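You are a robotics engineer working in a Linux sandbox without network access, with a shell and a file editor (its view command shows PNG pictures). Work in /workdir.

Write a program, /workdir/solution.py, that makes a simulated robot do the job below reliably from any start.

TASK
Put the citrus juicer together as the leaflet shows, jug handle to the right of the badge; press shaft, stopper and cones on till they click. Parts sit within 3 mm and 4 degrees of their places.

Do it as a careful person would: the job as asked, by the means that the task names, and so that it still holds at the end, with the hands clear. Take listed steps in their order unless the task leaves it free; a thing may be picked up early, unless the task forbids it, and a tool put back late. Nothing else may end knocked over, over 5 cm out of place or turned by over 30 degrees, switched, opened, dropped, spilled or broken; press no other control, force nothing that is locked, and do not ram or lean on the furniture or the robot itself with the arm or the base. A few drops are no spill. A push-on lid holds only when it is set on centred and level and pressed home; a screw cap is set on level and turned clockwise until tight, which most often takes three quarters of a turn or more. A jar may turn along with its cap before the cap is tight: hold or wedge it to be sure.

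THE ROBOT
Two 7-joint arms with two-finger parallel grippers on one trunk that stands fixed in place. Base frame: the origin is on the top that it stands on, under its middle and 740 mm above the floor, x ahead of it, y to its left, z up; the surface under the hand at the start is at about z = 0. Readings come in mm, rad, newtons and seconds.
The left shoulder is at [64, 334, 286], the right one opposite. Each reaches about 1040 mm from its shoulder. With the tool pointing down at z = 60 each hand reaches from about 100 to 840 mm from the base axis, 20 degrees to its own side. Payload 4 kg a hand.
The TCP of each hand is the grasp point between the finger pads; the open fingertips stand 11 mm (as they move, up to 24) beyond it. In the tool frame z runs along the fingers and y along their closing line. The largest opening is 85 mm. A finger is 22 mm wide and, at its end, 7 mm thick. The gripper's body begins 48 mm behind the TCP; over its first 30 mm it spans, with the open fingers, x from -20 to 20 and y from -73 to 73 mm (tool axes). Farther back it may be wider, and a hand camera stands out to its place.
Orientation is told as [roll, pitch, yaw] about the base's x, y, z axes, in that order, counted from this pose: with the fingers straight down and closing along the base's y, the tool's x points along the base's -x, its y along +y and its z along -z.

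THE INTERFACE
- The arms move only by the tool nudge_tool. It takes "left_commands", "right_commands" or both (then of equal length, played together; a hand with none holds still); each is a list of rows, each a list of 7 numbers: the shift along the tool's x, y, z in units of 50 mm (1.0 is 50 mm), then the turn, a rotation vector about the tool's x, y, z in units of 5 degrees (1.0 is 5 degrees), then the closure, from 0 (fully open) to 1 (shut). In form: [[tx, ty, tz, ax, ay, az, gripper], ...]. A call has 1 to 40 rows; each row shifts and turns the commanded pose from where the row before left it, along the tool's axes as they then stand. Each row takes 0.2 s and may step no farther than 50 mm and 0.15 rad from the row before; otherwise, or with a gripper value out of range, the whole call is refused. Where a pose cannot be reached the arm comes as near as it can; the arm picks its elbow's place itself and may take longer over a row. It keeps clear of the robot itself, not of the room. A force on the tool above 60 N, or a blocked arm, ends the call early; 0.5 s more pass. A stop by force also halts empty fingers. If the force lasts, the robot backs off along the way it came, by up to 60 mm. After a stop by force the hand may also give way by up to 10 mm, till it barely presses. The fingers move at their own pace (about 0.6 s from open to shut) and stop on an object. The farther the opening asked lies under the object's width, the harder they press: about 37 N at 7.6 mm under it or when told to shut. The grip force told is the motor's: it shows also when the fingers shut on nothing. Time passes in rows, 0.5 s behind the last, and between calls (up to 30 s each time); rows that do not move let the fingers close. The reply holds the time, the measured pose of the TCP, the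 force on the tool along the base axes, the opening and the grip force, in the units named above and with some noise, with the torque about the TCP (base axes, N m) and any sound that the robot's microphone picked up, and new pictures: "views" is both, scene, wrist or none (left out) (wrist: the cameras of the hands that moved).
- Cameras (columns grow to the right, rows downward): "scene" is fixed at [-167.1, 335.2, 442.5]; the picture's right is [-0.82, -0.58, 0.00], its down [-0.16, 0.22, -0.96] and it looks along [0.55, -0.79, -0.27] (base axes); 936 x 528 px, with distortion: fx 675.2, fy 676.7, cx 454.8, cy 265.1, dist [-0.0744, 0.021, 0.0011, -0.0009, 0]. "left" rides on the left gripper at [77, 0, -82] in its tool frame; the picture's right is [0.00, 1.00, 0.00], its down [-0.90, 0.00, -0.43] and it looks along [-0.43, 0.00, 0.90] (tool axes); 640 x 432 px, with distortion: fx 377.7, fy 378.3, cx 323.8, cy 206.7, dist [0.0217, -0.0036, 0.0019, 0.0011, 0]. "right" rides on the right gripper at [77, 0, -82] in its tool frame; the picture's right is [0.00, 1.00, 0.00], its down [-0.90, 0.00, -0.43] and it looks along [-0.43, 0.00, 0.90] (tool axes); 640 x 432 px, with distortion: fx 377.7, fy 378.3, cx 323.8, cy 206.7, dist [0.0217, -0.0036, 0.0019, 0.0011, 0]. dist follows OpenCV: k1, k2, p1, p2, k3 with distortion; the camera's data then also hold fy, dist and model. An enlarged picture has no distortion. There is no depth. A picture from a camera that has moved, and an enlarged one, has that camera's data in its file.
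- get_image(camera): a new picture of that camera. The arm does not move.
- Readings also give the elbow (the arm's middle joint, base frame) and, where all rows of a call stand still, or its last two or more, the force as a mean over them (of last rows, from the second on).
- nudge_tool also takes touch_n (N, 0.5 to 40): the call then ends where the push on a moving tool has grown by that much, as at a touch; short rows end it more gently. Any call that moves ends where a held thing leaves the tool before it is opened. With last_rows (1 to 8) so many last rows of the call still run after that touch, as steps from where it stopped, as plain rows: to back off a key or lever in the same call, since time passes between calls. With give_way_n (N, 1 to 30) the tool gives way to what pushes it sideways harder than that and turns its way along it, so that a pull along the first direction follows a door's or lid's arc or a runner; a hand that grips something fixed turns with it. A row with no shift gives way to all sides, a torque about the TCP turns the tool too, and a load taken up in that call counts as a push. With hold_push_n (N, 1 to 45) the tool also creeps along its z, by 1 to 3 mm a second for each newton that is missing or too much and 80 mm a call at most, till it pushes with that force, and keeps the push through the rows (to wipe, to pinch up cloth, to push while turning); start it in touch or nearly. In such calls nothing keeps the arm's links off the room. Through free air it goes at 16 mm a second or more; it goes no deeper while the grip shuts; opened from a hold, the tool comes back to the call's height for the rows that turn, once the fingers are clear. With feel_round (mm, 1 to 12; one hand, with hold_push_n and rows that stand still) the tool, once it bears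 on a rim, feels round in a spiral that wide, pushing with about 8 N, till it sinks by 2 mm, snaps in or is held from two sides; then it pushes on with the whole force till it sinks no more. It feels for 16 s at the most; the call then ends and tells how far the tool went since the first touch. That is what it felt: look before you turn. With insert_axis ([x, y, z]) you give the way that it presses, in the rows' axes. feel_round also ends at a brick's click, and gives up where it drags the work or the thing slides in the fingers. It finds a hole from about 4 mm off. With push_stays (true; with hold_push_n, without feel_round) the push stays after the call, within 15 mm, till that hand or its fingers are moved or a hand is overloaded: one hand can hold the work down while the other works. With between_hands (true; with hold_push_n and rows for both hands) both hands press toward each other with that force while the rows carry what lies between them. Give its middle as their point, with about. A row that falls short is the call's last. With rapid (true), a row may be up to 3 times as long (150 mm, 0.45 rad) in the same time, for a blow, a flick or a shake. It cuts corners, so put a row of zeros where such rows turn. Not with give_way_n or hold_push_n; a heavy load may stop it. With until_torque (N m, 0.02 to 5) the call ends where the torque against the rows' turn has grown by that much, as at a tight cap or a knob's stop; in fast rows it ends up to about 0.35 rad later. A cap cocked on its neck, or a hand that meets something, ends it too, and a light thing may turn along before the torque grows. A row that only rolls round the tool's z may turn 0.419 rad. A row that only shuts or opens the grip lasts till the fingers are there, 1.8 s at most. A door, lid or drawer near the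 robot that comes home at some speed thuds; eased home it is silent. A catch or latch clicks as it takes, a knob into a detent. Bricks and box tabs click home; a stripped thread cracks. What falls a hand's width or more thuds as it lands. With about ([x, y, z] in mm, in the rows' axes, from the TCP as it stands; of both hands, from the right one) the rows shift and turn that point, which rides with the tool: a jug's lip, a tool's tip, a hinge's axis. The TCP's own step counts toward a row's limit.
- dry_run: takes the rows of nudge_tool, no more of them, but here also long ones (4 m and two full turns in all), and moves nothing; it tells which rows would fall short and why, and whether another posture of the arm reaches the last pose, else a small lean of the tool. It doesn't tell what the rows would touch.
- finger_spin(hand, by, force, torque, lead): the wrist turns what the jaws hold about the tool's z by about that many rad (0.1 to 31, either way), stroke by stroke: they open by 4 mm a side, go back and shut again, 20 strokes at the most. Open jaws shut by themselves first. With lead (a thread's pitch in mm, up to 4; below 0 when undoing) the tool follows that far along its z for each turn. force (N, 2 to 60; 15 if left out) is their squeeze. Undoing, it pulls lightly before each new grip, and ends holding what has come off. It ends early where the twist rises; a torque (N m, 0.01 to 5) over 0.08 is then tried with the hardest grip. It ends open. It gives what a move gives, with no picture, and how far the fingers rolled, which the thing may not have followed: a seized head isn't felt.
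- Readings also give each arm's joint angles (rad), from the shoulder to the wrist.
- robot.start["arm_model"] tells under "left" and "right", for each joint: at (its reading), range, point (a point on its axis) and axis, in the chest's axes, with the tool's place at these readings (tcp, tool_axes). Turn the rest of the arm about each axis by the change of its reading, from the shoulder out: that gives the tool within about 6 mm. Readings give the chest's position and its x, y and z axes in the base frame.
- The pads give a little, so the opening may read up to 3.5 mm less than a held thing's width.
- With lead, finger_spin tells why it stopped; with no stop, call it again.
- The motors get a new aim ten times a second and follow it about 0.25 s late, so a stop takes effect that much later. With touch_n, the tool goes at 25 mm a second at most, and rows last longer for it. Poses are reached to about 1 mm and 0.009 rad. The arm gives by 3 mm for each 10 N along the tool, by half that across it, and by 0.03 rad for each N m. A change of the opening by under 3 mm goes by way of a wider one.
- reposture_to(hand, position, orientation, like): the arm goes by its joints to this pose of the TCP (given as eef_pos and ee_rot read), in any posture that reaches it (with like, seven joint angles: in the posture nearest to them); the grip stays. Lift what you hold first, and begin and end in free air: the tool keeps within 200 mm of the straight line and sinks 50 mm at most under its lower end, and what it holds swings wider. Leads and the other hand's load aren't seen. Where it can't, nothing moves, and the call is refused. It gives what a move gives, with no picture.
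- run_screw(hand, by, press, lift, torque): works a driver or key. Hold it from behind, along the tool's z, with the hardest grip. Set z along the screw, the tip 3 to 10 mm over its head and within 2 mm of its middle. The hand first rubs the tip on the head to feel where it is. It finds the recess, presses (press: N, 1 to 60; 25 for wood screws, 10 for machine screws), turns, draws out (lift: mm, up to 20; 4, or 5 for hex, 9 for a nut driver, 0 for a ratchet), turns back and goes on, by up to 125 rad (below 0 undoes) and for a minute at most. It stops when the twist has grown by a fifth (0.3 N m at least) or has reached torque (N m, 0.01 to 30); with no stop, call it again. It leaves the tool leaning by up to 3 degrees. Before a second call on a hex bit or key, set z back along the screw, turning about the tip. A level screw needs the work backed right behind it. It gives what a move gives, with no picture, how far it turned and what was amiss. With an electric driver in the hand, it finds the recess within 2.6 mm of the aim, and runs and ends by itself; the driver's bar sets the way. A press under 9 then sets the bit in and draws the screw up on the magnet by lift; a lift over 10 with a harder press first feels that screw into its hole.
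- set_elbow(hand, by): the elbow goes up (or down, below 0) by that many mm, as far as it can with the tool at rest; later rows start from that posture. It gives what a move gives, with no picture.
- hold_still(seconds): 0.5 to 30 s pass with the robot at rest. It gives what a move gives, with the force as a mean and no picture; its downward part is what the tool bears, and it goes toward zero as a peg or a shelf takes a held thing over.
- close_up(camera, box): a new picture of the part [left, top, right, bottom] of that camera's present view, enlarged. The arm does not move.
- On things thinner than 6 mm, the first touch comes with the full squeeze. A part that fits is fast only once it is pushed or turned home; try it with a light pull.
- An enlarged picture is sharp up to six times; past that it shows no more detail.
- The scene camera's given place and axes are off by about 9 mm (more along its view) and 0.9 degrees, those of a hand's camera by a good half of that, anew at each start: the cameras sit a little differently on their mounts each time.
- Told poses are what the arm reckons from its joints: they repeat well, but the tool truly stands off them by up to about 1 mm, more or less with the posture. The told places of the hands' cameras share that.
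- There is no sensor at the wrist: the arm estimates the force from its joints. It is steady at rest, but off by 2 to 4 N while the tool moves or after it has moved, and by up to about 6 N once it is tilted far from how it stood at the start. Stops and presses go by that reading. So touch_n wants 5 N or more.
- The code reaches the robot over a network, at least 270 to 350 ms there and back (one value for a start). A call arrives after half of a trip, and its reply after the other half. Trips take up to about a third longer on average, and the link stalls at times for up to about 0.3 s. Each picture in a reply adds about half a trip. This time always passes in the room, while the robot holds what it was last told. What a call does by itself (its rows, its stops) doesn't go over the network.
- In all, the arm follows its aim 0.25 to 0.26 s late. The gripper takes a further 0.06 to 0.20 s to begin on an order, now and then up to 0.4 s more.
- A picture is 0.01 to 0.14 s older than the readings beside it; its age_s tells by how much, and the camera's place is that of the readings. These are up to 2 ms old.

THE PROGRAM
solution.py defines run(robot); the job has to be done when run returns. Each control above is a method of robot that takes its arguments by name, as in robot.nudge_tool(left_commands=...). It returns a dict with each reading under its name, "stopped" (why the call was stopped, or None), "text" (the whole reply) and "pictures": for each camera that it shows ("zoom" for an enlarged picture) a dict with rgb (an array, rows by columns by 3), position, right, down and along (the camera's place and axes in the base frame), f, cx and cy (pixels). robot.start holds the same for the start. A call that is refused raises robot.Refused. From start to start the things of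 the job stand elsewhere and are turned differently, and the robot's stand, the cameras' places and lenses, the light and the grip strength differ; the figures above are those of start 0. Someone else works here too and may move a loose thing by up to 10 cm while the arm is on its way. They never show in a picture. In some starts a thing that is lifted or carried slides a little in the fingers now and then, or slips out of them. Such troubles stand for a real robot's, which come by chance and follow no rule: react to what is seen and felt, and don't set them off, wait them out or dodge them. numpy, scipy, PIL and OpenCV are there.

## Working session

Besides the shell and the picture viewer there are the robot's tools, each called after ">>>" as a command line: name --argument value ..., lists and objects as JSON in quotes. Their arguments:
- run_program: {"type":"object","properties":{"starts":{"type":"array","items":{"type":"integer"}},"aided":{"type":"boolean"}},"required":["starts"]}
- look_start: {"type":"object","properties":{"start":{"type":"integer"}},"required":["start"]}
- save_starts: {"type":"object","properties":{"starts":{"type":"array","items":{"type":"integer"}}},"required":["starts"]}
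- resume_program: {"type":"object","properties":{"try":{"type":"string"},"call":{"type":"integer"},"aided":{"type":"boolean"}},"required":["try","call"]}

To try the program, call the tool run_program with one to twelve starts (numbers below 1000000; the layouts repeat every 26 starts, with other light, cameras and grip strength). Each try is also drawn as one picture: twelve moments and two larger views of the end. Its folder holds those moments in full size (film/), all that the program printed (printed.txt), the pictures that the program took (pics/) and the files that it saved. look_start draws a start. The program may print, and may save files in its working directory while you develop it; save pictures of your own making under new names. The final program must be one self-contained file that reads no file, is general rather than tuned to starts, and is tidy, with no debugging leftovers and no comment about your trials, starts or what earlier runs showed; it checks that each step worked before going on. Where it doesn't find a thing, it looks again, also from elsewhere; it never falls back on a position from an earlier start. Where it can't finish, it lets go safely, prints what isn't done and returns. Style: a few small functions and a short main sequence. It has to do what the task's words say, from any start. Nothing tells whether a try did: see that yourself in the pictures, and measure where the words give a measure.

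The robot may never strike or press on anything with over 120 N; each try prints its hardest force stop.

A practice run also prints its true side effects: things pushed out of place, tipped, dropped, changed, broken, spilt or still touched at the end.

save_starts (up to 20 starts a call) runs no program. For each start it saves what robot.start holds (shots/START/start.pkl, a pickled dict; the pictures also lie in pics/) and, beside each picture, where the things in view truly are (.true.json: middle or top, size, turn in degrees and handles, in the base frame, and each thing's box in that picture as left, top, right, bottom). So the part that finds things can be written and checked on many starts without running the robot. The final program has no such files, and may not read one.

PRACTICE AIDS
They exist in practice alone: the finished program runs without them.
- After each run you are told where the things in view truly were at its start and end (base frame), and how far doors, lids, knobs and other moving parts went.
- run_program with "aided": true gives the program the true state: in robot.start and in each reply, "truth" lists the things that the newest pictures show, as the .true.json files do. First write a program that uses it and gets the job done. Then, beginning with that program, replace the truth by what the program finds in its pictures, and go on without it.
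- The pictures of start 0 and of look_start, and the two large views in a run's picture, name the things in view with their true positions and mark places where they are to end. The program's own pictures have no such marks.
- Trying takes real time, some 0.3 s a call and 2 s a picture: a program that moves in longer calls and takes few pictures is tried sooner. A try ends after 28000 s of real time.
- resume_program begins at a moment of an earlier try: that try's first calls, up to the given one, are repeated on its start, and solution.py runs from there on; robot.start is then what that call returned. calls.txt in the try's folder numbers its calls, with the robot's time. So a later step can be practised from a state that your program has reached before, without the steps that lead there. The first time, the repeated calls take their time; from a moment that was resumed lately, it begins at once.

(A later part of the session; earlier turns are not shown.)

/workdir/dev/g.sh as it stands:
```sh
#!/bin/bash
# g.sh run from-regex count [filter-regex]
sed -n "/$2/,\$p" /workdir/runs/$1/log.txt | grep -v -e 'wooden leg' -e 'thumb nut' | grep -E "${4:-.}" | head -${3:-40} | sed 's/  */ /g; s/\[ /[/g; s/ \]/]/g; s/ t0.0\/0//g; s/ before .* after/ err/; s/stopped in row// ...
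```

>>> run_program --starts '[26,27,28,29,30,31,32,33]' --aided true

```text
start 26: the program ran to its end; ended at 1214 s after 576 calls; force stops 0; side effects: none; picture: runs/047_start26/film.png
truly, at the start (base frame, mm): juicer base middle [315.0, -660.0, 35.0], turned -90.0 degrees; juice jug middle [255.0, -877.0, 35.0], turned -50.0 degrees; fine juice sieve middle [231.0, -473.0, 14.0], turned -3.0 degrees; pulp strainer middle [436.0, -329.0, 17.0], turned 73.0 degrees; pulp wiper middle [449.0, -641.0, 8.0], turned 110.0 degrees; dust cover middle [453.0, -896.0, 37.0], turned -97.0 degrees; drive shaft middle [368.0, -469.0, 52.0], turned 125.0 degrees; spout stopper middle [488.0, -1059.0, 11.0], turned -55.0 degrees; small reamer cone middle [280.0, -324.0, 20.0], turned 166.0 degrees; large reamer cone middle [343.0, -1061.0, 27.0], turned 62.0 degrees; press spindle middle [325.0, -165.0, 31.0], turned -90.0 degrees; three-armed plate middle [427.0, -15.0, 9.0], turned -90.0 degrees; wooden leg middle [300.0, -80.0, 30.0], turned -90.0 degrees; wooden leg middle [300.0, -20.0, 30.0], turned -90.0 degrees; spindle holder middle [325.0, -165.0, 15.0], turned -90.0 degrees; wooden leg middle [300.0, 40.0, 30.0], turned -90.0 degrees
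truly, at the end (base frame, mm): juicer base middle [315.0, -660.0, 35.0], turned -90.0 degrees; juice jug middle [315.0, -667.0, 97.0], turned -89.0 degrees; fine juice sieve middle [316.0, -662.0, 133.0], turned -3.0 degrees; pulp strainer middle [316.0, -661.0, 144.0], turned 74.0 degrees; pulp wiper middle [315.0, -660.0, 138.0], turned 91.0 degrees; dust cover middle [316.0, -662.0, 191.0], turned -81.0 degrees; drive shaft middle [315.0, -660.0, 114.0], turned 36.0 degrees; spout stopper middle [314.0, -584.0, 127.0], turned 111.0 degrees; small reamer cone middle [315.0, -660.0, 167.0], turned 17.0 degrees; large reamer cone middle [315.0, -660.0, 177.0], turned 92.0 degrees
#236 ['heard: pop'] pulp strainer
#353 ['heard: pop'] pulp wiper
#447 SLIDE small reamer cone [-2.6  0.1 -1.3] 0 0
#576 ALL GOOD []

start 27: the program ran to its end; ended at 764 s after 391 calls; force stops 0; side effects: none; picture: runs/047_start27/film.png
truly, at the start (base frame, mm): juicer base middle [273.0, -177.0, 35.0], turned -115.0 degrees; juice jug middle [217.0, -454.0, 35.0], turned 96.0 degrees; fine juice sieve middle [250.0, 20.0, 14.0], turned 144.0 degrees; pulp strainer middle [457.0, 195.0, 17.0], turned -139.0 degrees; pulp wiper middle [434.0, -170.0, 8.0], turned -83.0 degrees; dust cover middle [438.0, -377.0, 37.0], turned -106.0 degrees; drive shaft middle [305.0, 211.0, 52.0], turned 130.0 degrees; spout stopper middle [461.0, 79.0, 11.0], turned 13.0 degrees; small reamer cone middle [423.0, -30.0, 20.0], turned -81.0 degrees; large reamer cone middle [479.0, -534.0, 27.0], turned -24.0 degrees; juicer leaflet middle [629.0, -160.0, 133.0], turned -90.0 degrees; press spindle middle [325.0, 335.0, 31.0], turned -90.0 degrees; spindle holder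 middle [325.0, 335.0, 15.0], turned -90.0 degrees
truly, at the end (base frame, mm): juicer base middle [273.0, -177.0, 35.0], turned -115.0 degrees; juice jug middle [271.0, -183.0, 97.0], turned -113.0 degrees; fine juice sieve middle [273.0, -178.0, 133.0], turned 130.0 degrees; pulp strainer middle [274.0, -178.0, 144.0], turned -105.0 degrees; pulp wiper middle [273.0, -177.0, 138.0], turned -114.0 degrees; dust cover middle [275.0, -177.0, 191.0], turned -71.0 degrees; drive shaft middle [273.0, -177.0, 114.0], turned 134.0 degrees; spout stopper middle [304.0, -106.0, 127.0], turned 33.0 degrees; small reamer cone middle [273.0, -177.0, 167.0], turned -62.0 degrees; large reamer cone middle [273.0, -177.0, 177.0], turned 86.0 degrees; wooden leg middle [300.0, 540.0, 30.0], turned -90.0 degrees; wooden leg middle [300.0, 480.0, 30.0], turned -90.0 degrees; pasta press base middle [320.0, 670.0, 48.0], turned -90.0 degrees; thumb nut middle [235.0, 480.0, 7.0], turned -90.0 degrees
#190 SLIDE fine juice sieve [-1.2  0.4  3.7] 1 0
#391 ALL GOOD []

start 28: the program ran to its end; ended at 890 s after 466 calls; force stops 0; side effects: none; picture: runs/047_start28/film.png
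truly, at the start (base frame, mm): juicer base middle [214.0, -204.0, 35.0], turned -50.0 degrees; juice jug middle [325.0, -415.0, 35.0], turned 178.0 degrees; fine juice sieve middle [131.0, -60.0, 14.0], turned -45.0 degrees; pulp strainer middle [204.0, 211.0, 17.0], turned -142.0 degrees; pulp wiper middle [372.0, -70.0, 8.0], turned 25.0 degrees; dust cover middle [492.0, -241.0, 37.0], turned 72.0 degrees; drive shaft middle [331.0, -161.0, 52.0], turned -154.0 degrees; spout stopper middle [513.0, -389.0, 11.0], turned 175.0 degrees; small reamer cone middle [120.0, 89.0, 20.0], turned -135.0 degrees; large reamer cone middle [633.0, -334.0, 27.0], turned -46.0 degrees; juicer leaflet middle [487.0, 49.0, 133.0], turned -45.0 degrees
truly, at the end (base frame, mm): juicer base middle [214.0, -204.0, 35.0], turned -50.0 degrees; juice jug middle [217.0, -209.0, 97.0], turned -51.0 degrees; fine juice sieve middle [214.0, -204.0, 133.0], turned -49.0 degrees; pulp strainer middle [214.0, -204.0, 144.0], turned 34.0 degrees; pulp wiper middle [214.0, -205.0, 138.0], turned -50.0 degrees; dust cover middle [215.0, -204.0, 191.0], turned 128.0 degrees; drive shaft middle [214.0, -204.0, 114.0], turned -157.0 degrees; spout stopper middle [165.0, -144.0, 127.0], turned -85.0 degrees; small reamer cone middle [214.0, -204.0, 167.0], turned -139.0 degrees; large reamer cone middle [214.0, -204.0, 177.0], turned 39.0 degrees; juicer leaflet middle [487.0, 49.0, 133.0], turned -45.0 degrees
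#248 ['heard: pop'] pulp strainer
#313 ['heard: pop'] pulp wiper
#368 ['heard: pop'] small reamer cone
#466 ALL GOOD []

start 29: the program ran to its end; ended at 869 s after 406 calls; force stops 0; side effects: none; picture: runs/047_start29/film.png
truly, at the start (base frame, mm): juicer base middle [212.0, 129.0, 35.0], turned -156.0 degrees; juice jug middle [133.0, -121.0, 35.0], turned 91.0 degrees; fine juice sieve middle [216.0, 422.0, 14.0], turned 79.0 degrees; pulp strainer middle [394.0, 302.0, 17.0], turned -89.0 degrees; pulp wiper middle [375.0, 150.0, 8.0], turned 58.0 degrees; dust cover middle [337.0, -71.0, 37.0], turned -56.0 degrees; drive shaft middle [341.0, 409.0, 52.0], turned 33.0 degrees; spout stopper middle [288.0, 307.0, 11.0], turned -158.0 degrees; small reamer cone middle [542.0, 373.0, 20.0], turned 149.0 degrees; large reamer cone middle [464.0, -233.0, 27.0], turned 18.0 degrees; juicer leaflet middle [579.0, 90.0, 133.0], turned -90.0 degrees; press spindle middle [275.0, 585.0, 31.0], turned -90.0 degrees; three-armed plate middle [377.0, 735.0, 9.0], turned -90.0 degrees; spindle holder middle [275.0, 585.0, 15.0], turned -90.0 degrees; wooden leg middle [250.0, 670.0, 30.0], turned -90.0 degrees; wooden leg middle [250.0, 730.0, 30.0], turned -90.0 degrees
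truly, at the end (base frame, mm): juicer base middle [212.0, 129.0, 35.0], turned -156.0 degrees; juice jug middle [206.0, 127.0, 97.0], turned -156.0 degrees; fine juice sieve middle [211.0, 130.0, 133.0], turned -169.0 degrees; pulp strainer middle [211.0, 131.0, 144.0], turned 98.0 degrees; pulp wiper middle [212.0, 130.0, 138.0], turned -156.0 degrees; dust cover middle [212.0, 131.0, 191.0], turned -2.0 degrees; drive shaft middle [212.0, 129.0, 114.0], turned -94.0 degrees; spout stopper middle [282.0, 162.0, 127.0], turned 34.0 degrees; small reamer cone middle [212.0, 129.0, 167.0], turned -6.0 degrees; large reamer cone middle [212.0, 129.0, 177.0], turned 42.0 degrees; press spindle middle [275.0, 585.0, 31.0], turned -90.0 degrees; wooden leg middle [250.0, 670.0, 30.0], turned -90.0 degrees; wooden leg middle [250.0, 730.0, 30.0], turned -90.0 degrees; thumb nut middle [185.0, 665.0, 7.0], turned -90.0 degrees; spindle holder middle [275.0, 585.0, 15.0], turned -90.0 degrees
#107 SLIDE juice jug [-0.3 -0.4  1.3] 1 -2
#153 SLIDE spout stopper [1.3 0.9 2.7] 0 0
#234 SLIDE pulp strainer [-1.1 -0.1  2.8] 1 0
#406 ALL GOOD []

start 30: the program ran to its end; ended at 810 s after 397 calls; force stops 0; side effects: none; picture: runs/047_start30/film.png
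truly, at the start (base frame, mm): juicer base middle [337.0, -177.0, 35.0], turned 87.0 degrees; juice jug middle [262.0, -430.0, 35.0], turned -109.0 degrees; fine juice sieve middle [145.0, 58.0, 14.0], turned -83.0 degrees; pulp strainer middle [365.0, 82.0, 17.0], turned -92.0 degrees; pulp wiper middle [460.0, -58.0, 8.0], turned -179.0 degrees; dust cover middle [458.0, -391.0, 37.0], turned -91.0 degrees; drive shaft middle [456.0, 187.0, 52.0], turned 38.0 degrees; spout stopper middle [303.0, -16.0, 11.0], turned 144.0 degrees; small reamer cone middle [343.0, 203.0, 20.0], turned -54.0 degrees; large reamer cone middle [351.0, -633.0, 27.0], turned -152.0 degrees; press spindle middle [325.0, 335.0, 31.0], turned -90.0 degrees; juicer leaflet middle [629.0, -160.0, 133.0], turned -90.0 degrees; spindle holder middle [325.0, 335.0, 15.0], turned -90.0 degrees; wooden leg middle [300.0, 420.0, 30.0], turned -90.0 degrees; wooden leg middle [300.0, 480.0, 30.0], turned -90.0 degrees; thumb nut middle [235.0, 415.0, 7.0], turned -90.0 degrees
truly, at the end (base frame, mm): juicer base middle [262.0, -162.0, 35.0], turned 100.0 degrees; juice jug middle [262.0, -156.0, 97.0], turned 100.0 degrees; fine juice sieve middle [263.0, -161.0, 133.0], turned -88.0 degrees; pulp strainer middle [263.0, -161.0, 144.0], turned -69.0 degrees; pulp wiper middle [262.0, -163.0, 138.0], turned 100.0 degrees; dust cover middle [263.0, -161.0, 191.0], turned 9.0 degrees; drive shaft middle [262.0, -162.0, 114.0], turned 61.0 degrees; spout stopper middle [276.0, -238.0, 127.0], turned 76.0 degrees; small reamer cone middle [262.0, -162.0, 167.0], turned -29.0 degrees; large reamer cone middle [262.0, -162.0, 177.0], turned -142.0 degrees; wooden leg middle [300.0, 540.0, 30.0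], turned -90.0 degrees; wooden leg middle [300.0, 480.0, 30.0], turned -90.0 degrees; thumb nut middle [235.0, 480.0, 7.0], turned -90.0 degrees
#37 Setback: the camera's pictures do not agree
#397 ALL GOOD []

start 31: the program ran to its end; ended at 1131 s after 548 calls; force stops 0; side effects: none; picture: runs/047_start31/film.png
truly, at the start (base frame, mm): juicer base middle [268.0, -689.0, 35.0], turned -95.0 degrees; juice jug middle [154.0, -948.0, 35.0], turned 109.0 degrees; fine juice sieve middle [297.0, -517.0, 14.0], turned -96.0 degrees; pulp strainer middle [466.0, -409.0, 17.0], turned -133.0 degrees; pulp wiper middle [494.0, -684.0, 8.0], turned -87.0 degrees; dust cover middle [399.0, -910.0, 37.0], turned -117.0 degrees; drive shaft middle [410.0, -608.0, 52.0], turned 169.0 degrees; spout stopper middle [387.0, -790.0, 11.0], turned 156.0 degrees; small reamer cone middle [209.0, -394.0, 20.0], turned 117.0 degrees; large reamer cone middle [301.0, -1166.0, 27.0], turned -69.0 degrees; pasta press leaflet middle [629.0, 70.0, 133.0], turned -90.0 degrees; three-armed plate middle [427.0, -115.0, 9.0], turned -90.0 degrees; wooden leg middle [300.0, -60.0, 30.0], turned -90.0 degrees; wooden leg middle [300.0, -120.0, 30.0], turned -90.0 degrees; pasta press base middle [320.0, 70.0, 48.0], turned -90.0 degrees; wooden leg middle [300.0, -180.0, 30.0], turned -90.0 degrees
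truly, at the end (base frame, mm): juicer base middle [268.0, -689.0, 35.0], turned -95.0 degrees; juice jug middle [268.0, -695.0, 97.0], turned -94.0 degrees; fine juice sieve middle [268.0, -689.0, 133.0], turned -43.0 degrees; pulp strainer middle [268.0, -689.0, 144.0], turned 163.0 degrees; pulp wiper middle [268.0, -689.0, 138.0], turned -95.0 degrees; dust cover middle [268.0, -690.0, 191.0], turned -121.0 degrees; drive shaft middle [268.0, -689.0, 114.0], turned 178.0 degrees; spout stopper middle [274.0, -612.0, 127.0], turned 166.0 degrees; small reamer cone middle [268.0, -689.0, 167.0], turned 81.0 degrees; large reamer cone middle [268.0, -689.0, 177.0], turned 161.0 degrees
#101 Setback: the juice jug is not where it was
#114 Setback: the juice jug is not where it was
#133 SLIDE juice jug [-0.2  1.3  0. ] 0 -6
#137 SLIDE juice jug [-0.9  1.2  4.1] 2 -6
#144 SLIDE juice jug [-1.6  0.7  0.9] 2 -11
#144 Setback: the juice jug does not go home
#148 SLIDE juice jug [-2.3  1.8  6.3] 4 -21
#160 Setback: the juice jug is not where it was
#181 Setback: stopped (right hand): the held thing left the tool; the commanded pose is now the measured one
#205 SLIDE juice jug [-1.1 -0.8  0. ] 0 11
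#209 SLIDE juice jug [-0.5 -1.  -0.1] 0 11
#289 Setback: stopped (right hand): the held thing left the tool; the commanded pose is now the measured one
#459 Setback: stopped (right hand): the held thing left the tool; the commanded pose is now the measured one
#548 ALL GOOD []

start 32: the program ran to its end; ended at 1075 s after 508 calls; force stops 0; side effects: none; picture: runs/047_start32/film.png
truly, at the start (base frame, mm): juicer base middle [316.0, -367.0, 35.0], turned -87.0 degrees; juice jug middle [262.0, -554.0, 35.0], turned 12.0 degrees; fine juice sieve middle [181.0, -137.0, 14.0], turned 94.0 degrees; pulp strainer middle [397.0, -146.0, 17.0], turned -53.0 degrees; pulp wiper middle [448.0, -371.0, 8.0], turned -103.0 degrees; dust cover middle [452.0, -570.0, 37.0], turned -83.0 degrees; drive shaft middle [436.0, -456.0, 52.0], turned -78.0 degrees; spout stopper middle [525.0, -740.0, 11.0], turned 143.0 degrees; small reamer cone middle [313.0, 6.0, 20.0], turned 170.0 degrees; large reamer cone middle [232.0, -754.0, 27.0], turned -55.0 degrees; press spindle middle [325.0, 135.0, 31.0], turned -90.0 degrees; spindle holder middle [325.0, 135.0, 15.0], turned -90.0 degrees; juicer leaflet middle [634.0, -356.0, 133.0], turned -89.0 degrees; three-armed plate middle [427.0, 285.0, 9.0], turned -90.0 degrees
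truly, at the end (base frame, mm): juicer base middle [316.0, -367.0, 35.0], turned -87.0 degrees; juice jug middle [317.0, -373.0, 97.0], turned -87.0 degrees; fine juice sieve middle [317.0, -367.0, 133.0], turned 8.0 degrees; pulp strainer middle [317.0, -368.0, 144.0], turned -66.0 degrees; pulp wiper middle [316.0, -367.0, 138.0], turned -87.0 degrees; dust cover middle [317.0, -368.0, 191.0], turned -53.0 degrees; drive shaft middle [316.0, -367.0, 114.0], turned -77.0 degrees; spout stopper middle [312.0, -290.0, 127.0], turned 170.0 degrees; small reamer cone middle [316.0, -367.0, 167.0], turned 173.0 degrees; large reamer cone middle [316.0, -367.0, 177.0], turned 52.0 degrees
#131 Setback: the spout stopper is not where it was
#146 Setback: the spout stopper is not where it was
#213 Setback: the fine juice sieve is not where it was
#296 SLIDE pulp wiper [-0.5 -0.4  0. ] 0 5
#301 SLIDE pulp wiper [ 0.1 -0.7 -0.2] 0 6
#327 ['heard: pop'] pulp wiper
#331 SLIDE pulp wiper [ 0.5 -0.6 -1.1] 0 8
#508 ALL GOOD []

start 33: the program ran to its end; ended at 950 s after 436 calls; force stops 0; side effects: none; picture: runs/047_start33/film.png
truly, at the start (base frame, mm): juicer base middle [232.0, -242.0, 35.0], turned -48.0 degrees; juice jug middle [339.0, -403.0, 35.0], turned -44.0 degrees; fine juice sieve middle [106.0, -137.0, 14.0], turned 131.0 degrees; pulp strainer middle [158.0, 96.0, 17.0], turned -19.0 degrees; pulp wiper middle [380.0, -156.0, 8.0], turned 56.0 degrees; dust cover middle [490.0, -267.0, 37.0], turned -48.0 degrees; drive shaft middle [165.0, -57.0, 52.0], turned 126.0 degrees; spout stopper middle [415.0, -513.0, 11.0], turned 167.0 degrees; small reamer cone middle [5.0, -214.0, 20.0], turned -143.0 degrees; large reamer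 cone middle [625.0, -449.0, 27.0], turned 155.0 degrees; juicer leaflet middle [500.0, -20.0, 133.0], turned -45.0 degrees
truly, at the end (base frame, mm): juicer base middle [232.0, -242.0, 35.0], turned -48.0 degrees; juice jug middle [236.0, -246.0, 97.0], turned -48.0 degrees; fine juice sieve middle [232.0, -242.0, 133.0], turned 84.0 degrees; pulp strainer middle [232.0, -240.0, 144.0], turned -51.0 degrees; pulp wiper middle [232.0, -242.0, 138.0], turned 132.0 degrees; dust cover middle [232.0, -240.0, 191.0], turned -51.0 degrees; drive shaft middle [232.0, -242.0, 114.0], turned 169.0 degrees; spout stopper middle [180.0, -185.0, 127.0], turned 13.0 degrees; small reamer cone middle [232.0, -242.0, 167.0], turned -71.0 degrees; large reamer cone middle [232.0, -242.0, 177.0], turned 167.0 degrees; juicer leaflet middle [500.0, -20.0, 133.0], turned -45.0 degrees
#398 Setback: the dust cover is not where it was
#436 ALL GOOD []
```

```bash
cd /workdir; for x in "047_start26 23[1-9]" "047_start26 3(49|5[0-5])" "047_start28 36[2-9]" "047_start28 24[3-9]"; do set -- $x; echo "== $x"; grep -E "#($2) t" runs/$1/log.txt | sed 's/  */ /g' | cut -c1-200; done
```

```text
== 047_start26 23[1-9]
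 #231 t527 rep r [373.0, -661.0, 240.0] [ 0. 0. -89.7] F [-1.4, -0.8, -2.7] w 3.5 36.8 
 #232 t528 rep r [373.6, -660.6, 230.0] [ 0. 0. -89.2] F [-2.3, -0.9, -1.0] w 3.5 36.6 
 #234 t532 nud r [374.3, -661.1, 216.2] [ 0. 0. -89.1] F [-2.2, -0.6, -3.2] w 3.5 36.4 {'touch_n': 7} 
 #235 t533 nud r [374.3, -661.1, 216.5] [ 0. 0. -89.1] F [-2.1, -1.2, -2.6] w 3.5 36.5 
 #236 t536 nud r [373.5, -660.4, 207.5] [ 0. 0. -89.2] F [-1.9, -1.9, -2.3] w 3.5 36.4 {'touch_n': 7} ['heard: pop']
 #237 t544 nud r [373.5, -660.4, 175.2] [ 0. 0. -89.1] F [-1.1, 0.3, -2.2] w 3.5 36.9 {'touch_n': 7} 
 #239 t548 nud r [373.8, -660.6, 172.7] [ 0. 0. -89.2] F [-2.3, 0.1, -1.1] w 3.5 36.1 {'touch_n': 7} ['stopped in row 10 (right hand): TOUCH']
== 047_start26 3(49|5[0-5])
 #350 t764 nud r [314.7, -659.6, 197.5] [ -0.1 0.2 107.7] F [-1.7, 1.1, -0.9] w 25.2 40.6 {'touch_n': 7} 
 #351 t765 nud r [314.8, -659.8, 197.9] [ -0.1 0.3 107.7] F [-1.8, 0.0, -1.3] w 25.2 40.9 
 #352 t768 nud r [314.7, -659.5, 191.5] [ -0.1 0.3 107.7] F [-2.3, -1.0, -0.8] w 25.2 41.1 {'touch_n': 7} 
 #353 t776 nud r [314.7, -659.4, 158.9] [ -0.1 0.3 107.7] F [-0.9, -0.9, -1.3] w 25.2 40.5 {'touch_n': 7} ['heard: pop']
 #355 t779 nud r [314.7, -659.5, 156.8] [ -0.1 0.2 107.7] F [-2.5, -1.5, -1.8] w 25.2 41.1 {'touch_n': 7} ['stopped in row 9 (right hand): TOUCH']
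== 047_start28 36[2-9]
 #362 t702 rep r [120.6, 89.7, 149.9] [ -0.1 0. -78.1] F [0.5, 0.1, 1.2] w 42.1 26.7 
 #363 t705 rep r [214.2, -205.1, 210.9] [ -0.3 0.2 -82.7] F [0.0, 0.5, 0.2] w 42.1 26.9 
 #366 t710 nud r [214.5, -204.6, 197.5] [ -0.4 0.2 -82.7] F [-0.4, 0.8, 1.4] w 42.1 26.9 {'touch_n': 7} 
 #367 t712 nud r [214.6, -204.5, 197.7] [ -0.3 0.2 -82.7] F [-0.5, 0.9, 1.3] w 42.1 27.0 
 #368 t717 nud r [214.3, -205.0, 175.9] [ -0.4 0.1 -82.7] F [-0.1, 0.7, 1.3] w 42.1 27.1 {'touch_n': 7} ['heard: pop']
== 047_start28 24[3-9]
 #243 t520 nud r [232.9, -149.7, 187.4] [ 0.2 -0.1 -19.9] F [0.5, 0.4, 0.2] w 2.7 21.8 
 #244 t522 nud r [232.9, -149.3, 183.7] [ 0.2 -0.1 -19.9] F [0.1, 0.3, 1.5] w 2.7 22.0 {'touch_n': 7} ['stopped in row 8 (right hand): TOUCH']
 #246 t524 nud r [232.6, -149.4, 187.9] [ 0.3 -0.1 -19.9] F [-0.2, 0.9, 0.5] w 2.7 22.2 
 #247 t525 nud r [232.4, -148.9, 187.5] [ 0.1 -0.1 -19.9] F [-0.2, -0.7, 1.0] w 2.7 22.1 
 #248 t527 nud r [232.7, -148.0, 183.7] [ 0.2 -0.1 -19.9] F [0.0, 0.7, 1.2] w 2.7 21.6 {'touch_n': 7} ['heard: pop', 'stopped in row 9 (right hand): TOUCH']
```

>>> run_program --starts '[34,35,36,37,38,39,40,41,42]' --aided true

```text
start 34: the program ran to its end; ended at 837 s after 402 calls; force stops 0; side effects: none; picture: runs/048_start34/film.png
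truly, at the start (base frame, mm): juicer base middle [358.0, -379.0, 35.0], turned -73.0 degrees; juice jug middle [111.0, -525.0, 35.0], turned -64.0 degrees; fine juice sieve middle [200.0, -149.0, 14.0], turned 141.0 degrees; pulp strainer middle [390.0, -183.0, 17.0], turned -115.0 degrees; pulp wiper middle [483.0, -391.0, 8.0], turned -96.0 degrees; dust cover middle [628.0, -638.0, 37.0], turned 164.0 degrees; drive shaft middle [225.0, -346.0, 52.0], turned -126.0 degrees; spout stopper middle [495.0, -542.0, 11.0], turned -84.0 degrees; small reamer cone middle [473.0, -37.0, 20.0], turned -158.0 degrees; large reamer cone middle [472.0, -746.0, 27.0], turned 177.0 degrees; press spindle middle [325.0, 135.0, 31.0], turned -90.0 degrees; juicer leaflet middle [625.0, -270.0, 133.0], turned -91.0 degrees; spindle holder middle [325.0, 135.0, 15.0], turned -90.0 degrees
truly, at the end (base frame, mm): juicer base middle [358.0, -379.0, 35.0], turned -73.0 degrees; juice jug middle [360.0, -384.0, 97.0], turned -73.0 degrees; fine juice sieve middle [359.0, -378.0, 133.0], turned -21.0 degrees; pulp strainer middle [359.0, -379.0, 144.0], turned -99.0 degrees; pulp wiper middle [359.0, -379.0, 138.0], turned 107.0 degrees; dust cover middle [359.0, -378.0, 191.0], turned -134.0 degrees; drive shaft middle [358.0, -379.0, 114.0], turned -123.0 degrees; spout stopper middle [337.0, -305.0, 127.0], turned -51.0 degrees; small reamer cone middle [358.0, -379.0, 167.0], turned 175.0 degrees; large reamer cone middle [358.0, -379.0, 177.0], turned -106.0 degrees
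#402 ALL GOOD []

start 35: the program ran to its end; ended at 91 s after 34 calls; force stops 0; side effects: none; picture: runs/048_start35/film.png
truly, at the start (base frame, mm): juicer base middle [279.0, -189.0, 35.0], turned -46.0 degrees; juice jug middle [317.0, -447.0, 35.0], turned -126.0 degrees; fine juice sieve middle [126.0, -92.0, 14.0], turned -71.0 degrees; pulp strainer middle [214.0, 60.0, 17.0], turned -37.0 degrees; pulp wiper middle [342.0, -40.0, 8.0], turned 70.0 degrees; dust cover middle [463.0, -251.0, 37.0], turned -63.0 degrees; drive shaft middle [227.0, 223.0, 52.0], turned 140.0 degrees; spout stopper middle [424.0, -89.0, 11.0], turned -130.0 degrees; small reamer cone middle [98.0, 173.0, 20.0], turned 0.0 degrees; large reamer cone middle [580.0, -478.0, 27.0], turned -30.0 degrees; juicer leaflet middle [452.0, 85.0, 133.0], turned -45.0 degrees
truly, at the end (base frame, mm): juicer base middle [279.0, -189.0, 35.0], turned -46.0 degrees; juice jug middle [317.0, -447.0, 35.0], turned -126.0 degrees; fine juice sieve middle [126.0, -92.0, 14.0], turned -71.0 degrees; pulp strainer middle [214.0, 60.0, 17.0], turned -37.0 degrees; pulp wiper middle [342.0, -40.0, 8.0], turned 70.0 degrees; dust cover middle [463.0, -251.0, 37.0], turned -63.0 degrees; drive shaft middle [227.0, 223.0, 52.0], turned 140.0 degrees; spout stopper middle [424.0, -89.0, 11.0], turned -130.0 degrees; small reamer cone middle [98.0, 173.0, 20.0], turned 0.0 degrees; large reamer cone middle [580.0, -478.0, 27.0], turned -30.0 degrees
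#20 Setback: there is no free way for the hand
#23 Setback: there is no free way for the hand
#26 Setback: there is no free way for the hand
#28 Setback: there is no free way for the hand
#30 Setback: there is no free way for the hand
#32 Setback: there is no free way for the hand
#32 Giving up: too many setbacks. Not done: drive shaft, juice jug, spout stopper, fine juice sieve, pulp strainer, pulp wiper, small reamer cone, large reamer cone, dust cover
#34 The hand could not be taken clear: there is no free way for the hand
#34 BAD ['shaft 419.9 0 0', 'jug 263.6 -80 0']

start 36: the program ran to its end; ended at 919 s after 441 calls; force stops 0; side effects: none; picture: runs/048_start36/film.png
truly, at the start (base frame, mm): juicer base middle [285.0, 79.0, 35.0], turned -69.0 degrees; juice jug middle [176.0, -135.0, 35.0], turned -177.0 degrees; fine juice sieve middle [208.0, 339.0, 14.0], turned 107.0 degrees; pulp strainer middle [457.0, 248.0, 17.0], turned -85.0 degrees; pulp wiper middle [444.0, -9.0, 8.0], turned -1.0 degrees; dust cover middle [425.0, -193.0, 37.0], turned -99.0 degrees; drive shaft middle [436.0, 115.0, 52.0], turned 95.0 degrees; spout stopper middle [438.0, 48.0, 11.0], turned -58.0 degrees; small reamer cone middle [367.0, 386.0, 20.0], turned -153.0 degrees; press spindle middle [325.0, 535.0, 31.0], turned -90.0 degrees; three-armed plate middle [427.0, 685.0, 9.0], turned -90.0 degrees; wooden leg middle [300.0, 620.0, 30.0], turned -90.0 degrees; spindle holder middle [325.0, 535.0, 15.0], turned -90.0 degrees; wooden leg middle [300.0, 680.0, 30.0], turned -90.0 degrees; wooden leg middle [300.0, 740.0, 30.0], turned -90.0 degrees; juicer leaflet middle [638.0, 68.0, 133.0], turned -91.0 degrees
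truly, at the end (base frame, mm): juicer base middle [296.0, 146.0, 35.0], turned -64.0 degrees; juice jug middle [299.0, 141.0, 97.0], turned -63.0 degrees; fine juice sieve middle [296.0, 147.0, 133.0], turned -138.0 degrees; pulp strainer middle [296.0, 148.0, 144.0], turned 91.0 degrees; pulp wiper middle [296.0, 146.0, 138.0], turned -64.0 degrees; dust cover middle [295.0, 148.0, 191.0], turned -12.0 degrees; drive shaft middle [296.0, 146.0, 114.0], turned 92.0 degrees; spout stopper middle [262.0, 215.0, 127.0], turned -15.0 degrees; small reamer cone middle [296.0, 146.0, 167.0], turned 144.0 degrees; large reamer cone middle [296.0, 146.0, 177.0], turned -66.0 degrees; wooden leg middle [300.0, 620.0, 30.0], turned -90.0 degrees; wooden leg middle [300.0, 680.0, 30.0], turned -90.0 degrees; press spindle middle [325.0, 535.0, 31.0], turned -90.0 degrees; thumb nut middle [235.0, 615.0, 7.0], turned -90.0 degrees; thumb nut middle [235.0, 680.0, 7.0], turned -90.0 degrees; wooden leg middle [300.0, 740.0, 30.0], turned -90.0 degrees
#37 Setback: the camera's pictures do not agree
#116 Setback: the juice jug is not where it was
#441 ALL GOOD []

start 37: the program ran to its end; ended at 1216 s after 721 calls; force stops 0; side effects: none; picture: runs/048_start37/film.png
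truly, at the start (base frame, mm): juicer base middle [309.0, -164.0, 35.0], turned -89.0 degrees; juice jug middle [322.0, -566.0, 35.0], turned -7.0 degrees; fine juice sieve middle [181.0, 12.0, 14.0], turned 52.0 degrees; pulp strainer middle [442.0, 56.0, 17.0], turned -108.0 degrees; pulp wiper middle [488.0, -214.0, 8.0], turned 107.0 degrees; dust cover middle [305.0, -391.0, 37.0], turned 151.0 degrees; drive shaft middle [330.0, 115.0, 52.0], turned 8.0 degrees; spout stopper middle [463.0, -385.0, 11.0], turned 68.0 degrees; small reamer cone middle [406.0, 195.0, 20.0], turned 41.0 degrees; large reamer cone middle [560.0, -489.0, 27.0], turned 9.0 degrees; juicer leaflet middle [630.0, -175.0, 133.0], turned -90.0 degrees; press spindle middle [325.0, 335.0, 31.0], turned -90.0 degrees; spindle holder middle [325.0, 335.0, 15.0], turned -90.0 degrees; wooden leg middle [300.0, 420.0, 30.0], turned -90.0 degrees
truly, at the end (base frame, mm): juicer base middle [309.0, -164.0, 35.0], turned -89.0 degrees; juice jug middle [310.0, -169.0, 97.0], turned -90.0 degrees; fine juice sieve middle [310.0, -164.0, 133.0], turned 41.0 degrees; pulp strainer middle [309.0, -164.0, 144.0], turned -89.0 degrees; pulp wiper middle [309.0, -164.0, 138.0], turned 91.0 degrees; dust cover middle [309.0, -164.0, 191.0], turned -118.0 degrees; drive shaft middle [310.0, -163.0, 114.0], turned 9.0 degrees; spout stopper middle [309.0, -86.0, 127.0], turned -21.0 degrees; small reamer cone middle [310.0, -163.0, 167.0], turned -2.0 degrees; large reamer cone middle [310.0, -163.0, 177.0], turned 85.0 degrees; wooden leg middle [300.0, 540.0, 30.0], turned -90.0 degrees; wooden leg middle [300.0, 480.0, 30.0], turned -90.0 degrees; pasta press base middle [320.0, 670.0, 48.0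], turned -90.0 degrees; thumb nut middle [235.0, 480.0, 7.0], turned -90.0 degrees
#151 Setback: the spout stopper is not where it was
#162 Setback: the spout stopper is not where it was
#274 ['heard: pop'] pulp strainer
#329 ['heard: pop'] pulp wiper
#446 ['heard: pop'] large reamer cone
#717 Not done: a catch is open and does not click when pressed.
#721 ALL GOOD []

start 38: the program ran to its end; ended at 792 s after 394 calls; force stops 0; side effects: none; picture: runs/048_start38/film.png
truly, at the start (base frame, mm): juicer base middle [207.0, -546.0, 35.0], turned -176.0 degrees; juice jug middle [210.0, -804.0, 35.0], turned 52.0 degrees; fine juice sieve middle [290.0, -374.0, 14.0], turned 5.0 degrees; pulp strainer middle [446.0, -333.0, 17.0], turned -82.0 degrees; pulp wiper middle [455.0, -500.0, 8.0], turned -105.0 degrees; dust cover middle [423.0, -784.0, 37.0], turned -112.0 degrees; drive shaft middle [341.0, -624.0, 52.0], turned 148.0 degrees; spout stopper middle [474.0, -655.0, 11.0], turned 10.0 degrees; small reamer cone middle [277.0, -241.0, 20.0], turned -140.0 degrees; large reamer cone middle [252.0, -1009.0, 27.0], turned -32.0 degrees; press spindle middle [325.0, -65.0, 31.0], turned -90.0 degrees; wooden leg middle [300.0, 20.0, 30.0], turned -90.0 degrees; three-armed plate middle [427.0, 85.0, 9.0], turned -90.0 degrees; spindle holder middle [325.0, -65.0, 15.0], turned -90.0 degrees; thumb nut middle [235.0, 15.0, 7.0], turned -90.0 degrees; pasta press leaflet middle [629.0, 270.0, 133.0], turned -90.0 degrees
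truly, at the end (base frame, mm): juicer base middle [207.0, -546.0, 35.0], turned -176.0 degrees; juice jug middle [201.0, -547.0, 97.0], turned -176.0 degrees; fine juice sieve middle [207.0, -548.0, 133.0], turned -7.0 degrees; pulp strainer middle [207.0, -547.0, 144.0], turned -94.0 degrees; pulp wiper middle [207.0, -546.0, 138.0], turned -177.0 degrees; dust cover middle [207.0, -546.0, 191.0], turned -79.0 degrees; spout stopper middle [284.0, -541.0, 127.0], turned -33.0 degrees; small reamer cone middle [207.0, -546.0, 167.0], turned 147.0 degrees; large reamer cone middle [207.0, -546.0, 177.0], turned -44.0 degrees; pasta die middle [255.0, 555.0, 9.0], turned -90.0 degrees; dough piston middle [345.0, 555.0, 21.0], turned -90.0 degrees
#213 ['heard: pop'] pulp strainer
#394 ALL GOOD []

start 39: the program ran to its end; ended at 930 s after 482 calls; force stops 0; side effects: none; picture: runs/048_start39/film.png
truly, at the start (base frame, mm): juicer base middle [272.0, 48.0, 35.0], turned -76.0 degrees; juice jug middle [201.0, -145.0, 35.0], turned 160.0 degrees; fine juice sieve middle [245.0, 269.0, 14.0], turned 105.0 degrees; pulp strainer middle [432.0, 271.0, 17.0], turned -85.0 degrees; pulp wiper middle [466.0, 60.0, 8.0], turned 52.0 degrees; dust cover middle [406.0, -222.0, 37.0], turned -78.0 degrees; drive shaft middle [412.0, 145.0, 52.0], turned 159.0 degrees; spout stopper middle [478.0, -25.0, 11.0], turned 144.0 degrees; small reamer cone middle [364.0, 401.0, 20.0], turned 67.0 degrees; press spindle middle [325.0, 535.0, 31.0], turned -90.0 degrees; spindle holder middle [325.0, 535.0, 15.0], turned -90.0 degrees; wooden leg middle [300.0, 620.0, 30.0], turned -90.0 degrees; three-armed plate middle [427.0, 685.0, 9.0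], turned -90.0 degrees; wooden leg middle [300.0, 680.0, 30.0], turned -90.0 degrees; juicer leaflet middle [629.0, 40.0, 133.0], turned -90.0 degrees; wooden leg middle [300.0, 740.0, 30.0], turned -90.0 degrees
truly, at the end (base frame, mm): juicer base middle [272.0, 48.0, 35.0], turned -76.0 degrees; juice jug middle [273.0, 42.0, 97.0], turned -77.0 degrees; fine juice sieve middle [270.0, 48.0, 133.0], turned -34.0 degrees; pulp strainer middle [272.0, 49.0, 144.0], turned -146.0 degrees; pulp wiper middle [273.0, 48.0, 138.0], turned 104.0 degrees; dust cover middle [272.0, 50.0, 191.0], turned -4.0 degrees; drive shaft middle [272.0, 48.0, 114.0], turned 126.0 degrees; spout stopper middle [254.0, 123.0, 127.0], turned 128.0 degrees; small reamer cone middle [272.0, 48.0, 167.0], turned 42.0 degrees; large reamer cone middle [272.0, 48.0, 177.0], turned -122.0 degrees; wooden leg middle [300.0, 620.0, 30.0], turned -90.0 degrees; wooden leg middle [300.0, 680.0, 30.0], turned -90.0 degrees; press spindle middle [325.0, 535.0, 31.0], turned -90.0 degrees; thumb nut middle [235.0, 615.0, 7.0], turned -90.0 degrees; wooden leg middle [300.0, 740.0, 30.0], turned -90.0 degrees; spindle holder middle [325.0, 535.0, 15.0], turned -90.0 degrees
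#53 Setback: stopped (right hand): the held thing left the tool; the commanded pose is now the measured one
#149 ['heard: pop'] juice jug
#292 ['heard: pop'] pulp strainer
#482 ALL GOOD []

start 40: the program ran to its end; ended at 929 s after 461 calls; force stops 0; side effects: none; picture: runs/048_start40/film.png
truly, at the start (base frame, mm): juicer base middle [277.0, -510.0, 35.0], turned 3.0 degrees; juice jug middle [108.0, -701.0, 35.0], turned 79.0 degrees; fine juice sieve middle [249.0, -117.0, 14.0], turned -95.0 degrees; pulp strainer middle [349.0, -317.0, 17.0], turned -174.0 degrees; pulp wiper middle [420.0, -473.0, 8.0], turned -165.0 degrees; dust cover middle [437.0, -631.0, 37.0], turned -93.0 degrees; drive shaft middle [463.0, -309.0, 52.0], turned -64.0 degrees; spout stopper middle [244.0, -384.0, 11.0], turned 167.0 degrees; small reamer cone middle [377.0, -138.0, 20.0], turned -33.0 degrees; large reamer cone middle [469.0, -752.0, 27.0], turned -87.0 degrees; press spindle middle [325.0, 35.0, 31.0], turned -90.0 degrees; juicer leaflet middle [633.0, -431.0, 133.0], turned -90.0 degrees; spindle holder middle [325.0, 35.0, 15.0], turned -90.0 degrees; wooden leg middle [300.0, 120.0, 30.0], turned -90.0 degrees; three-armed plate middle [427.0, 185.0, 9.0], turned -90.0 degrees
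truly, at the end (base frame, mm): juicer base middle [277.0, -510.0, 35.0], turned 3.0 degrees; juice jug middle [283.0, -510.0, 97.0], turned 3.0 degrees; fine juice sieve middle [277.0, -511.0, 133.0], turned -167.0 degrees; pulp strainer middle [278.0, -511.0, 144.0], turned 162.0 degrees; pulp wiper middle [277.0, -509.0, 138.0], turned -177.0 degrees; dust cover middle [278.0, -510.0, 191.0], turned -75.0 degrees; drive shaft middle [277.0, -510.0, 114.0], turned -61.0 degrees; spout stopper middle [200.0, -515.0, 127.0], turned 94.0 degrees; small reamer cone middle [277.0, -510.0, 167.0], turned -31.0 degrees; large reamer cone middle [277.0, -510.0, 177.0], turned -84.0 degrees
#183 Setback: the fine juice sieve is not where it was
#239 ['heard: pop'] pulp strainer
#245 SLIDE pulp strainer [ 0.2  0.3 -0.4] 4 0
#249 SLIDE pulp strainer [ 1.1 -0.3  0.3] 3 0
#323 Setback: the small reamer cone is not where it was
#461 ALL GOOD []

start 41: the program ran to its end; ended at 972 s after 526 calls; force stops 0; side effects: none; picture: runs/048_start41/film.png
truly, at the start (base frame, mm): juicer base middle [313.0, 41.0, 35.0], turned -91.0 degrees; juice jug middle [192.0, -151.0, 35.0], turned -40.0 degrees; fine juice sieve middle [139.0, 184.0, 14.0], turned -158.0 degrees; pulp strainer middle [450.0, 197.0, 17.0], turned -82.0 degrees; pulp wiper middle [291.0, 174.0, 8.0], turned 38.0 degrees; dust cover middle [402.0, -118.0, 37.0], turned -84.0 degrees; drive shaft middle [434.0, 48.0, 52.0], turned -101.0 degrees; spout stopper middle [476.0, -241.0, 11.0], turned -80.0 degrees; small reamer cone middle [407.0, 339.0, 20.0], turned 135.0 degrees; large reamer cone middle [418.0, -308.0, 27.0], turned -161.0 degrees; juicer leaflet middle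 [632.0, 32.0, 133.0], turned -90.0 degrees; three-armed plate middle [427.0, 685.0, 9.0], turned -90.0 degrees
truly, at the end (base frame, mm): juicer base middle [313.0, 41.0, 35.0], turned -91.0 degrees; juice jug middle [313.0, 34.0, 97.0], turned -90.0 degrees; fine juice sieve middle [313.0, 40.0, 133.0], turned -173.0 degrees; pulp strainer middle [314.0, 39.0, 144.0], turned -53.0 degrees; pulp wiper middle [314.0, 41.0, 138.0], turned 90.0 degrees; dust cover middle [314.0, 40.0, 191.0], turned -39.0 degrees; drive shaft middle [313.0, 41.0, 114.0], turned -72.0 degrees; spout stopper middle [313.0, 117.0, 127.0], turned -62.0 degrees; small reamer cone middle [313.0, 41.0, 167.0], turned 45.0 degrees; large reamer cone middle [313.0, 41.0, 177.0], turned -147.0 degrees; thumb nut middle [235.0, 615.0, 7.0], turned -90.0 degrees; spindle holder middle [325.0, 535.0, 15.0], turned -90.0 degrees
#237 ['heard: pop'] pulp strainer
#269 ['heard: pop'] pulp strainer
#526 ALL GOOD []

start 42: the program ran to its end; ended at 960 s after 478 calls; force stops 0; side effects: none; picture: runs/048_start42/film.png
truly, at the start (base frame, mm): juicer base middle [175.0, -13.0, 35.0], turned -115.0 degrees; juice jug middle [208.0, -310.0, 35.0], turned -88.0 degrees; fine juice sieve middle [181.0, 210.0, 14.0], turned 17.0 degrees; pulp strainer middle [345.0, 209.0, 17.0], turned -86.0 degrees; pulp wiper middle [365.0, 80.0, 8.0], turned -93.0 degrees; dust cover middle [360.0, -215.0, 37.0], turned -90.0 degrees; drive shaft middle [351.0, -34.0, 52.0], turned -116.0 degrees; small reamer cone middle [314.0, 362.0, 20.0], turned 67.0 degrees; large reamer cone middle [310.0, -460.0, 27.0], turned -23.0 degrees; juicer leaflet middle [538.0, -29.0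, 133.0], turned -91.0 degrees; press spindle middle [225.0, 485.0, 31.0], turned -90.0 degrees; three-armed plate middle [327.0, 635.0, 9.0], turned -90.0 degrees; spindle holder middle [225.0, 485.0, 15.0], turned -90.0 degrees; wooden leg middle [200.0, 570.0, 30.0], turned -90.0 degrees; pasta press leaflet middle [529.0, 820.0, 133.0], turned -90.0 degrees; wooden leg middle [200.0, 630.0, 30.0], turned -90.0 degrees
truly, at the end (base frame, mm): juicer base middle [175.0, -13.0, 35.0], turned -115.0 degrees; juice jug middle [173.0, -18.0, 97.0], turned -112.0 degrees; fine juice sieve middle [175.0, -11.0, 133.0], turned 173.0 degrees; pulp strainer middle [174.0, -12.0, 144.0], turned -112.0 degrees; pulp wiper middle [175.0, -13.0, 138.0], turned -115.0 degrees; dust cover middle [174.0, -12.0, 191.0], turned -10.0 degrees; drive shaft middle [175.0, -13.0, 114.0], turned -111.0 degrees; spout stopper middle [204.0, 59.0, 127.0], turned 159.0 degrees; small reamer cone middle [175.0, -13.0, 167.0], turned -46.0 degrees; large reamer cone middle [175.0, -13.0, 177.0], turned -49.0 degrees; wooden leg middle [200.0, 630.0, 30.0], turned -90.0 degrees; wooden leg middle [200.0, 570.0, 30.0], turned -90.0 degrees; wooden leg middle [200.0, 690.0, 30.0], turned -90.0 degrees; press spindle middle [225.0, 485.0, 31.0], turned -90.0 degrees; thumb nut middle [135.0, 630.0, 7.0], turned -90.0 degrees; thumb nut middle [135.0, 565.0, 7.0], turned -90.0 degrees
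#256 ['heard: pop'] pulp strainer
#478 BAD ['jug 0.4 3 0', 'stopper 4.2 0 0']
```

```bash
cd /workdir && W=230 dev/g.sh 048_start35 'take_stock' 16 'take_stock|leaflet|note_table|choose_home|PRINT|calib'; echo; W=200 dev/g.sh 048_start37 'add_part large' 60 '#4[2-4]|>|PRINT' | tail -32
```

```text
 take_stock v20 True base [6. 2. 0.] y-3.5 [(0.86, 0, 285, -187), (0.47, 0, 325, -448), (0.37, 0, 142, -103), (0.33, 0, 457, -244)] (3.2s)
 find_leaflet [455.1 85.9 0.] [0. 0. 45.3] 0.89 T ([452.0, 85.0, 133.0], -45.0, 0, [0.0, 265.0]) (0.9s)
 note_table -600 190 -600 (0.0s)
 take_stock v20 False shaft [-2. 4. 0.] | jug [4.6 -5.2 -0.] y-6.8 | stopper [-5.5 7. 0.] | sieve [6. 2.5 -0.5] | strainer [3.5 -5.5 -0.1] | wiper [-3. -3. 0.] y-2.8 | cone [-2. -7.5 -0.2] | cone None | cover [0.5 8.5 -0.5] (4.3s)
 choose_home left -26 (0.0s)
 choose_home right -69 (0.0s)
 > calibrate right
 PRINT Setback: there is no free way for the hand
 > calibrate right
 PRINT Setback: there is no free way for the hand
 > calibrate right
 PRINT Setback: there is no free way for the hand
 > calibrate right
 PRINT Setback: there is no free way for the hand
 > calibrate right
 PRINT Setback: there is no free way for the hand

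 #440 t848 nud r [309.9, -164.1, 214.9] [-0.1 0. -92.] F [-1.1, 2.8, 0.3] w 58.1 20.7 
 #441 t851 nud r [309.5, -164.2, 206.9] [-0.2 0. -92.] F [-0.6, 3.5, -0.4] w 58.1 21.1 {'touch_n': 7} 
 #442 t859 nud r [309.2, -164.0, 175.3] [-0.1 0. -92.] F [0.4, 2.2, -0.9] w 58.1 20.4 {'touch_n': 7} 
 > check_hold right
 #444 t861 nud r [309.7, -163.8, 179.5] [-0.1 0. -92.] F [0.1, 1.9, -2.1] w 58.1 20.8 
 #445 t862 nud r [310.5, -163.7, 179.3] [-0.2 0. -92.] F [-0.5, 1.3, -1.7] w 58.1 20.6 
 PRINT ['heard: pop'] large reamer cone
 #446 t864 nud r [310.3, -164.5, 173.0] [-0.2 0. -92.] F [-1.0, 1.3, 0.4] w 58.1 21.0 {'touch_n': 7} ['heard: pop']
 > check_hold right
 > release right
 #448 t866 nud r [310.4, -164.4, 173.2] [-0.1 0. -91.5] F [-1.3, 0.8, -0.1] w 70.0 0.1 
 #449 t869 nud r [309.7, -164.6, 238.2] [-0.1 0. -91.5] F [0.4, 2.7, -0.6] w 70.0 0.1 
 > is_seated large reamer cone
 > press_home
 > press large reamer cone
 > press drive shaft
 > press spout stopper
 > press large reamer cone
 > press drive shaft
 > press spout stopper
 > add_part dust cover
 > sight_seat dust cover right
 > pick dust cover right
 > insert right
 > check_hold right
 > check_hold right
 > release right
 > is_seated dust cover
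 > press_home
 PRINT Not done: a catch is open and does not click when pressed.
 > free_hand
 PRINT ALL GOOD []
```

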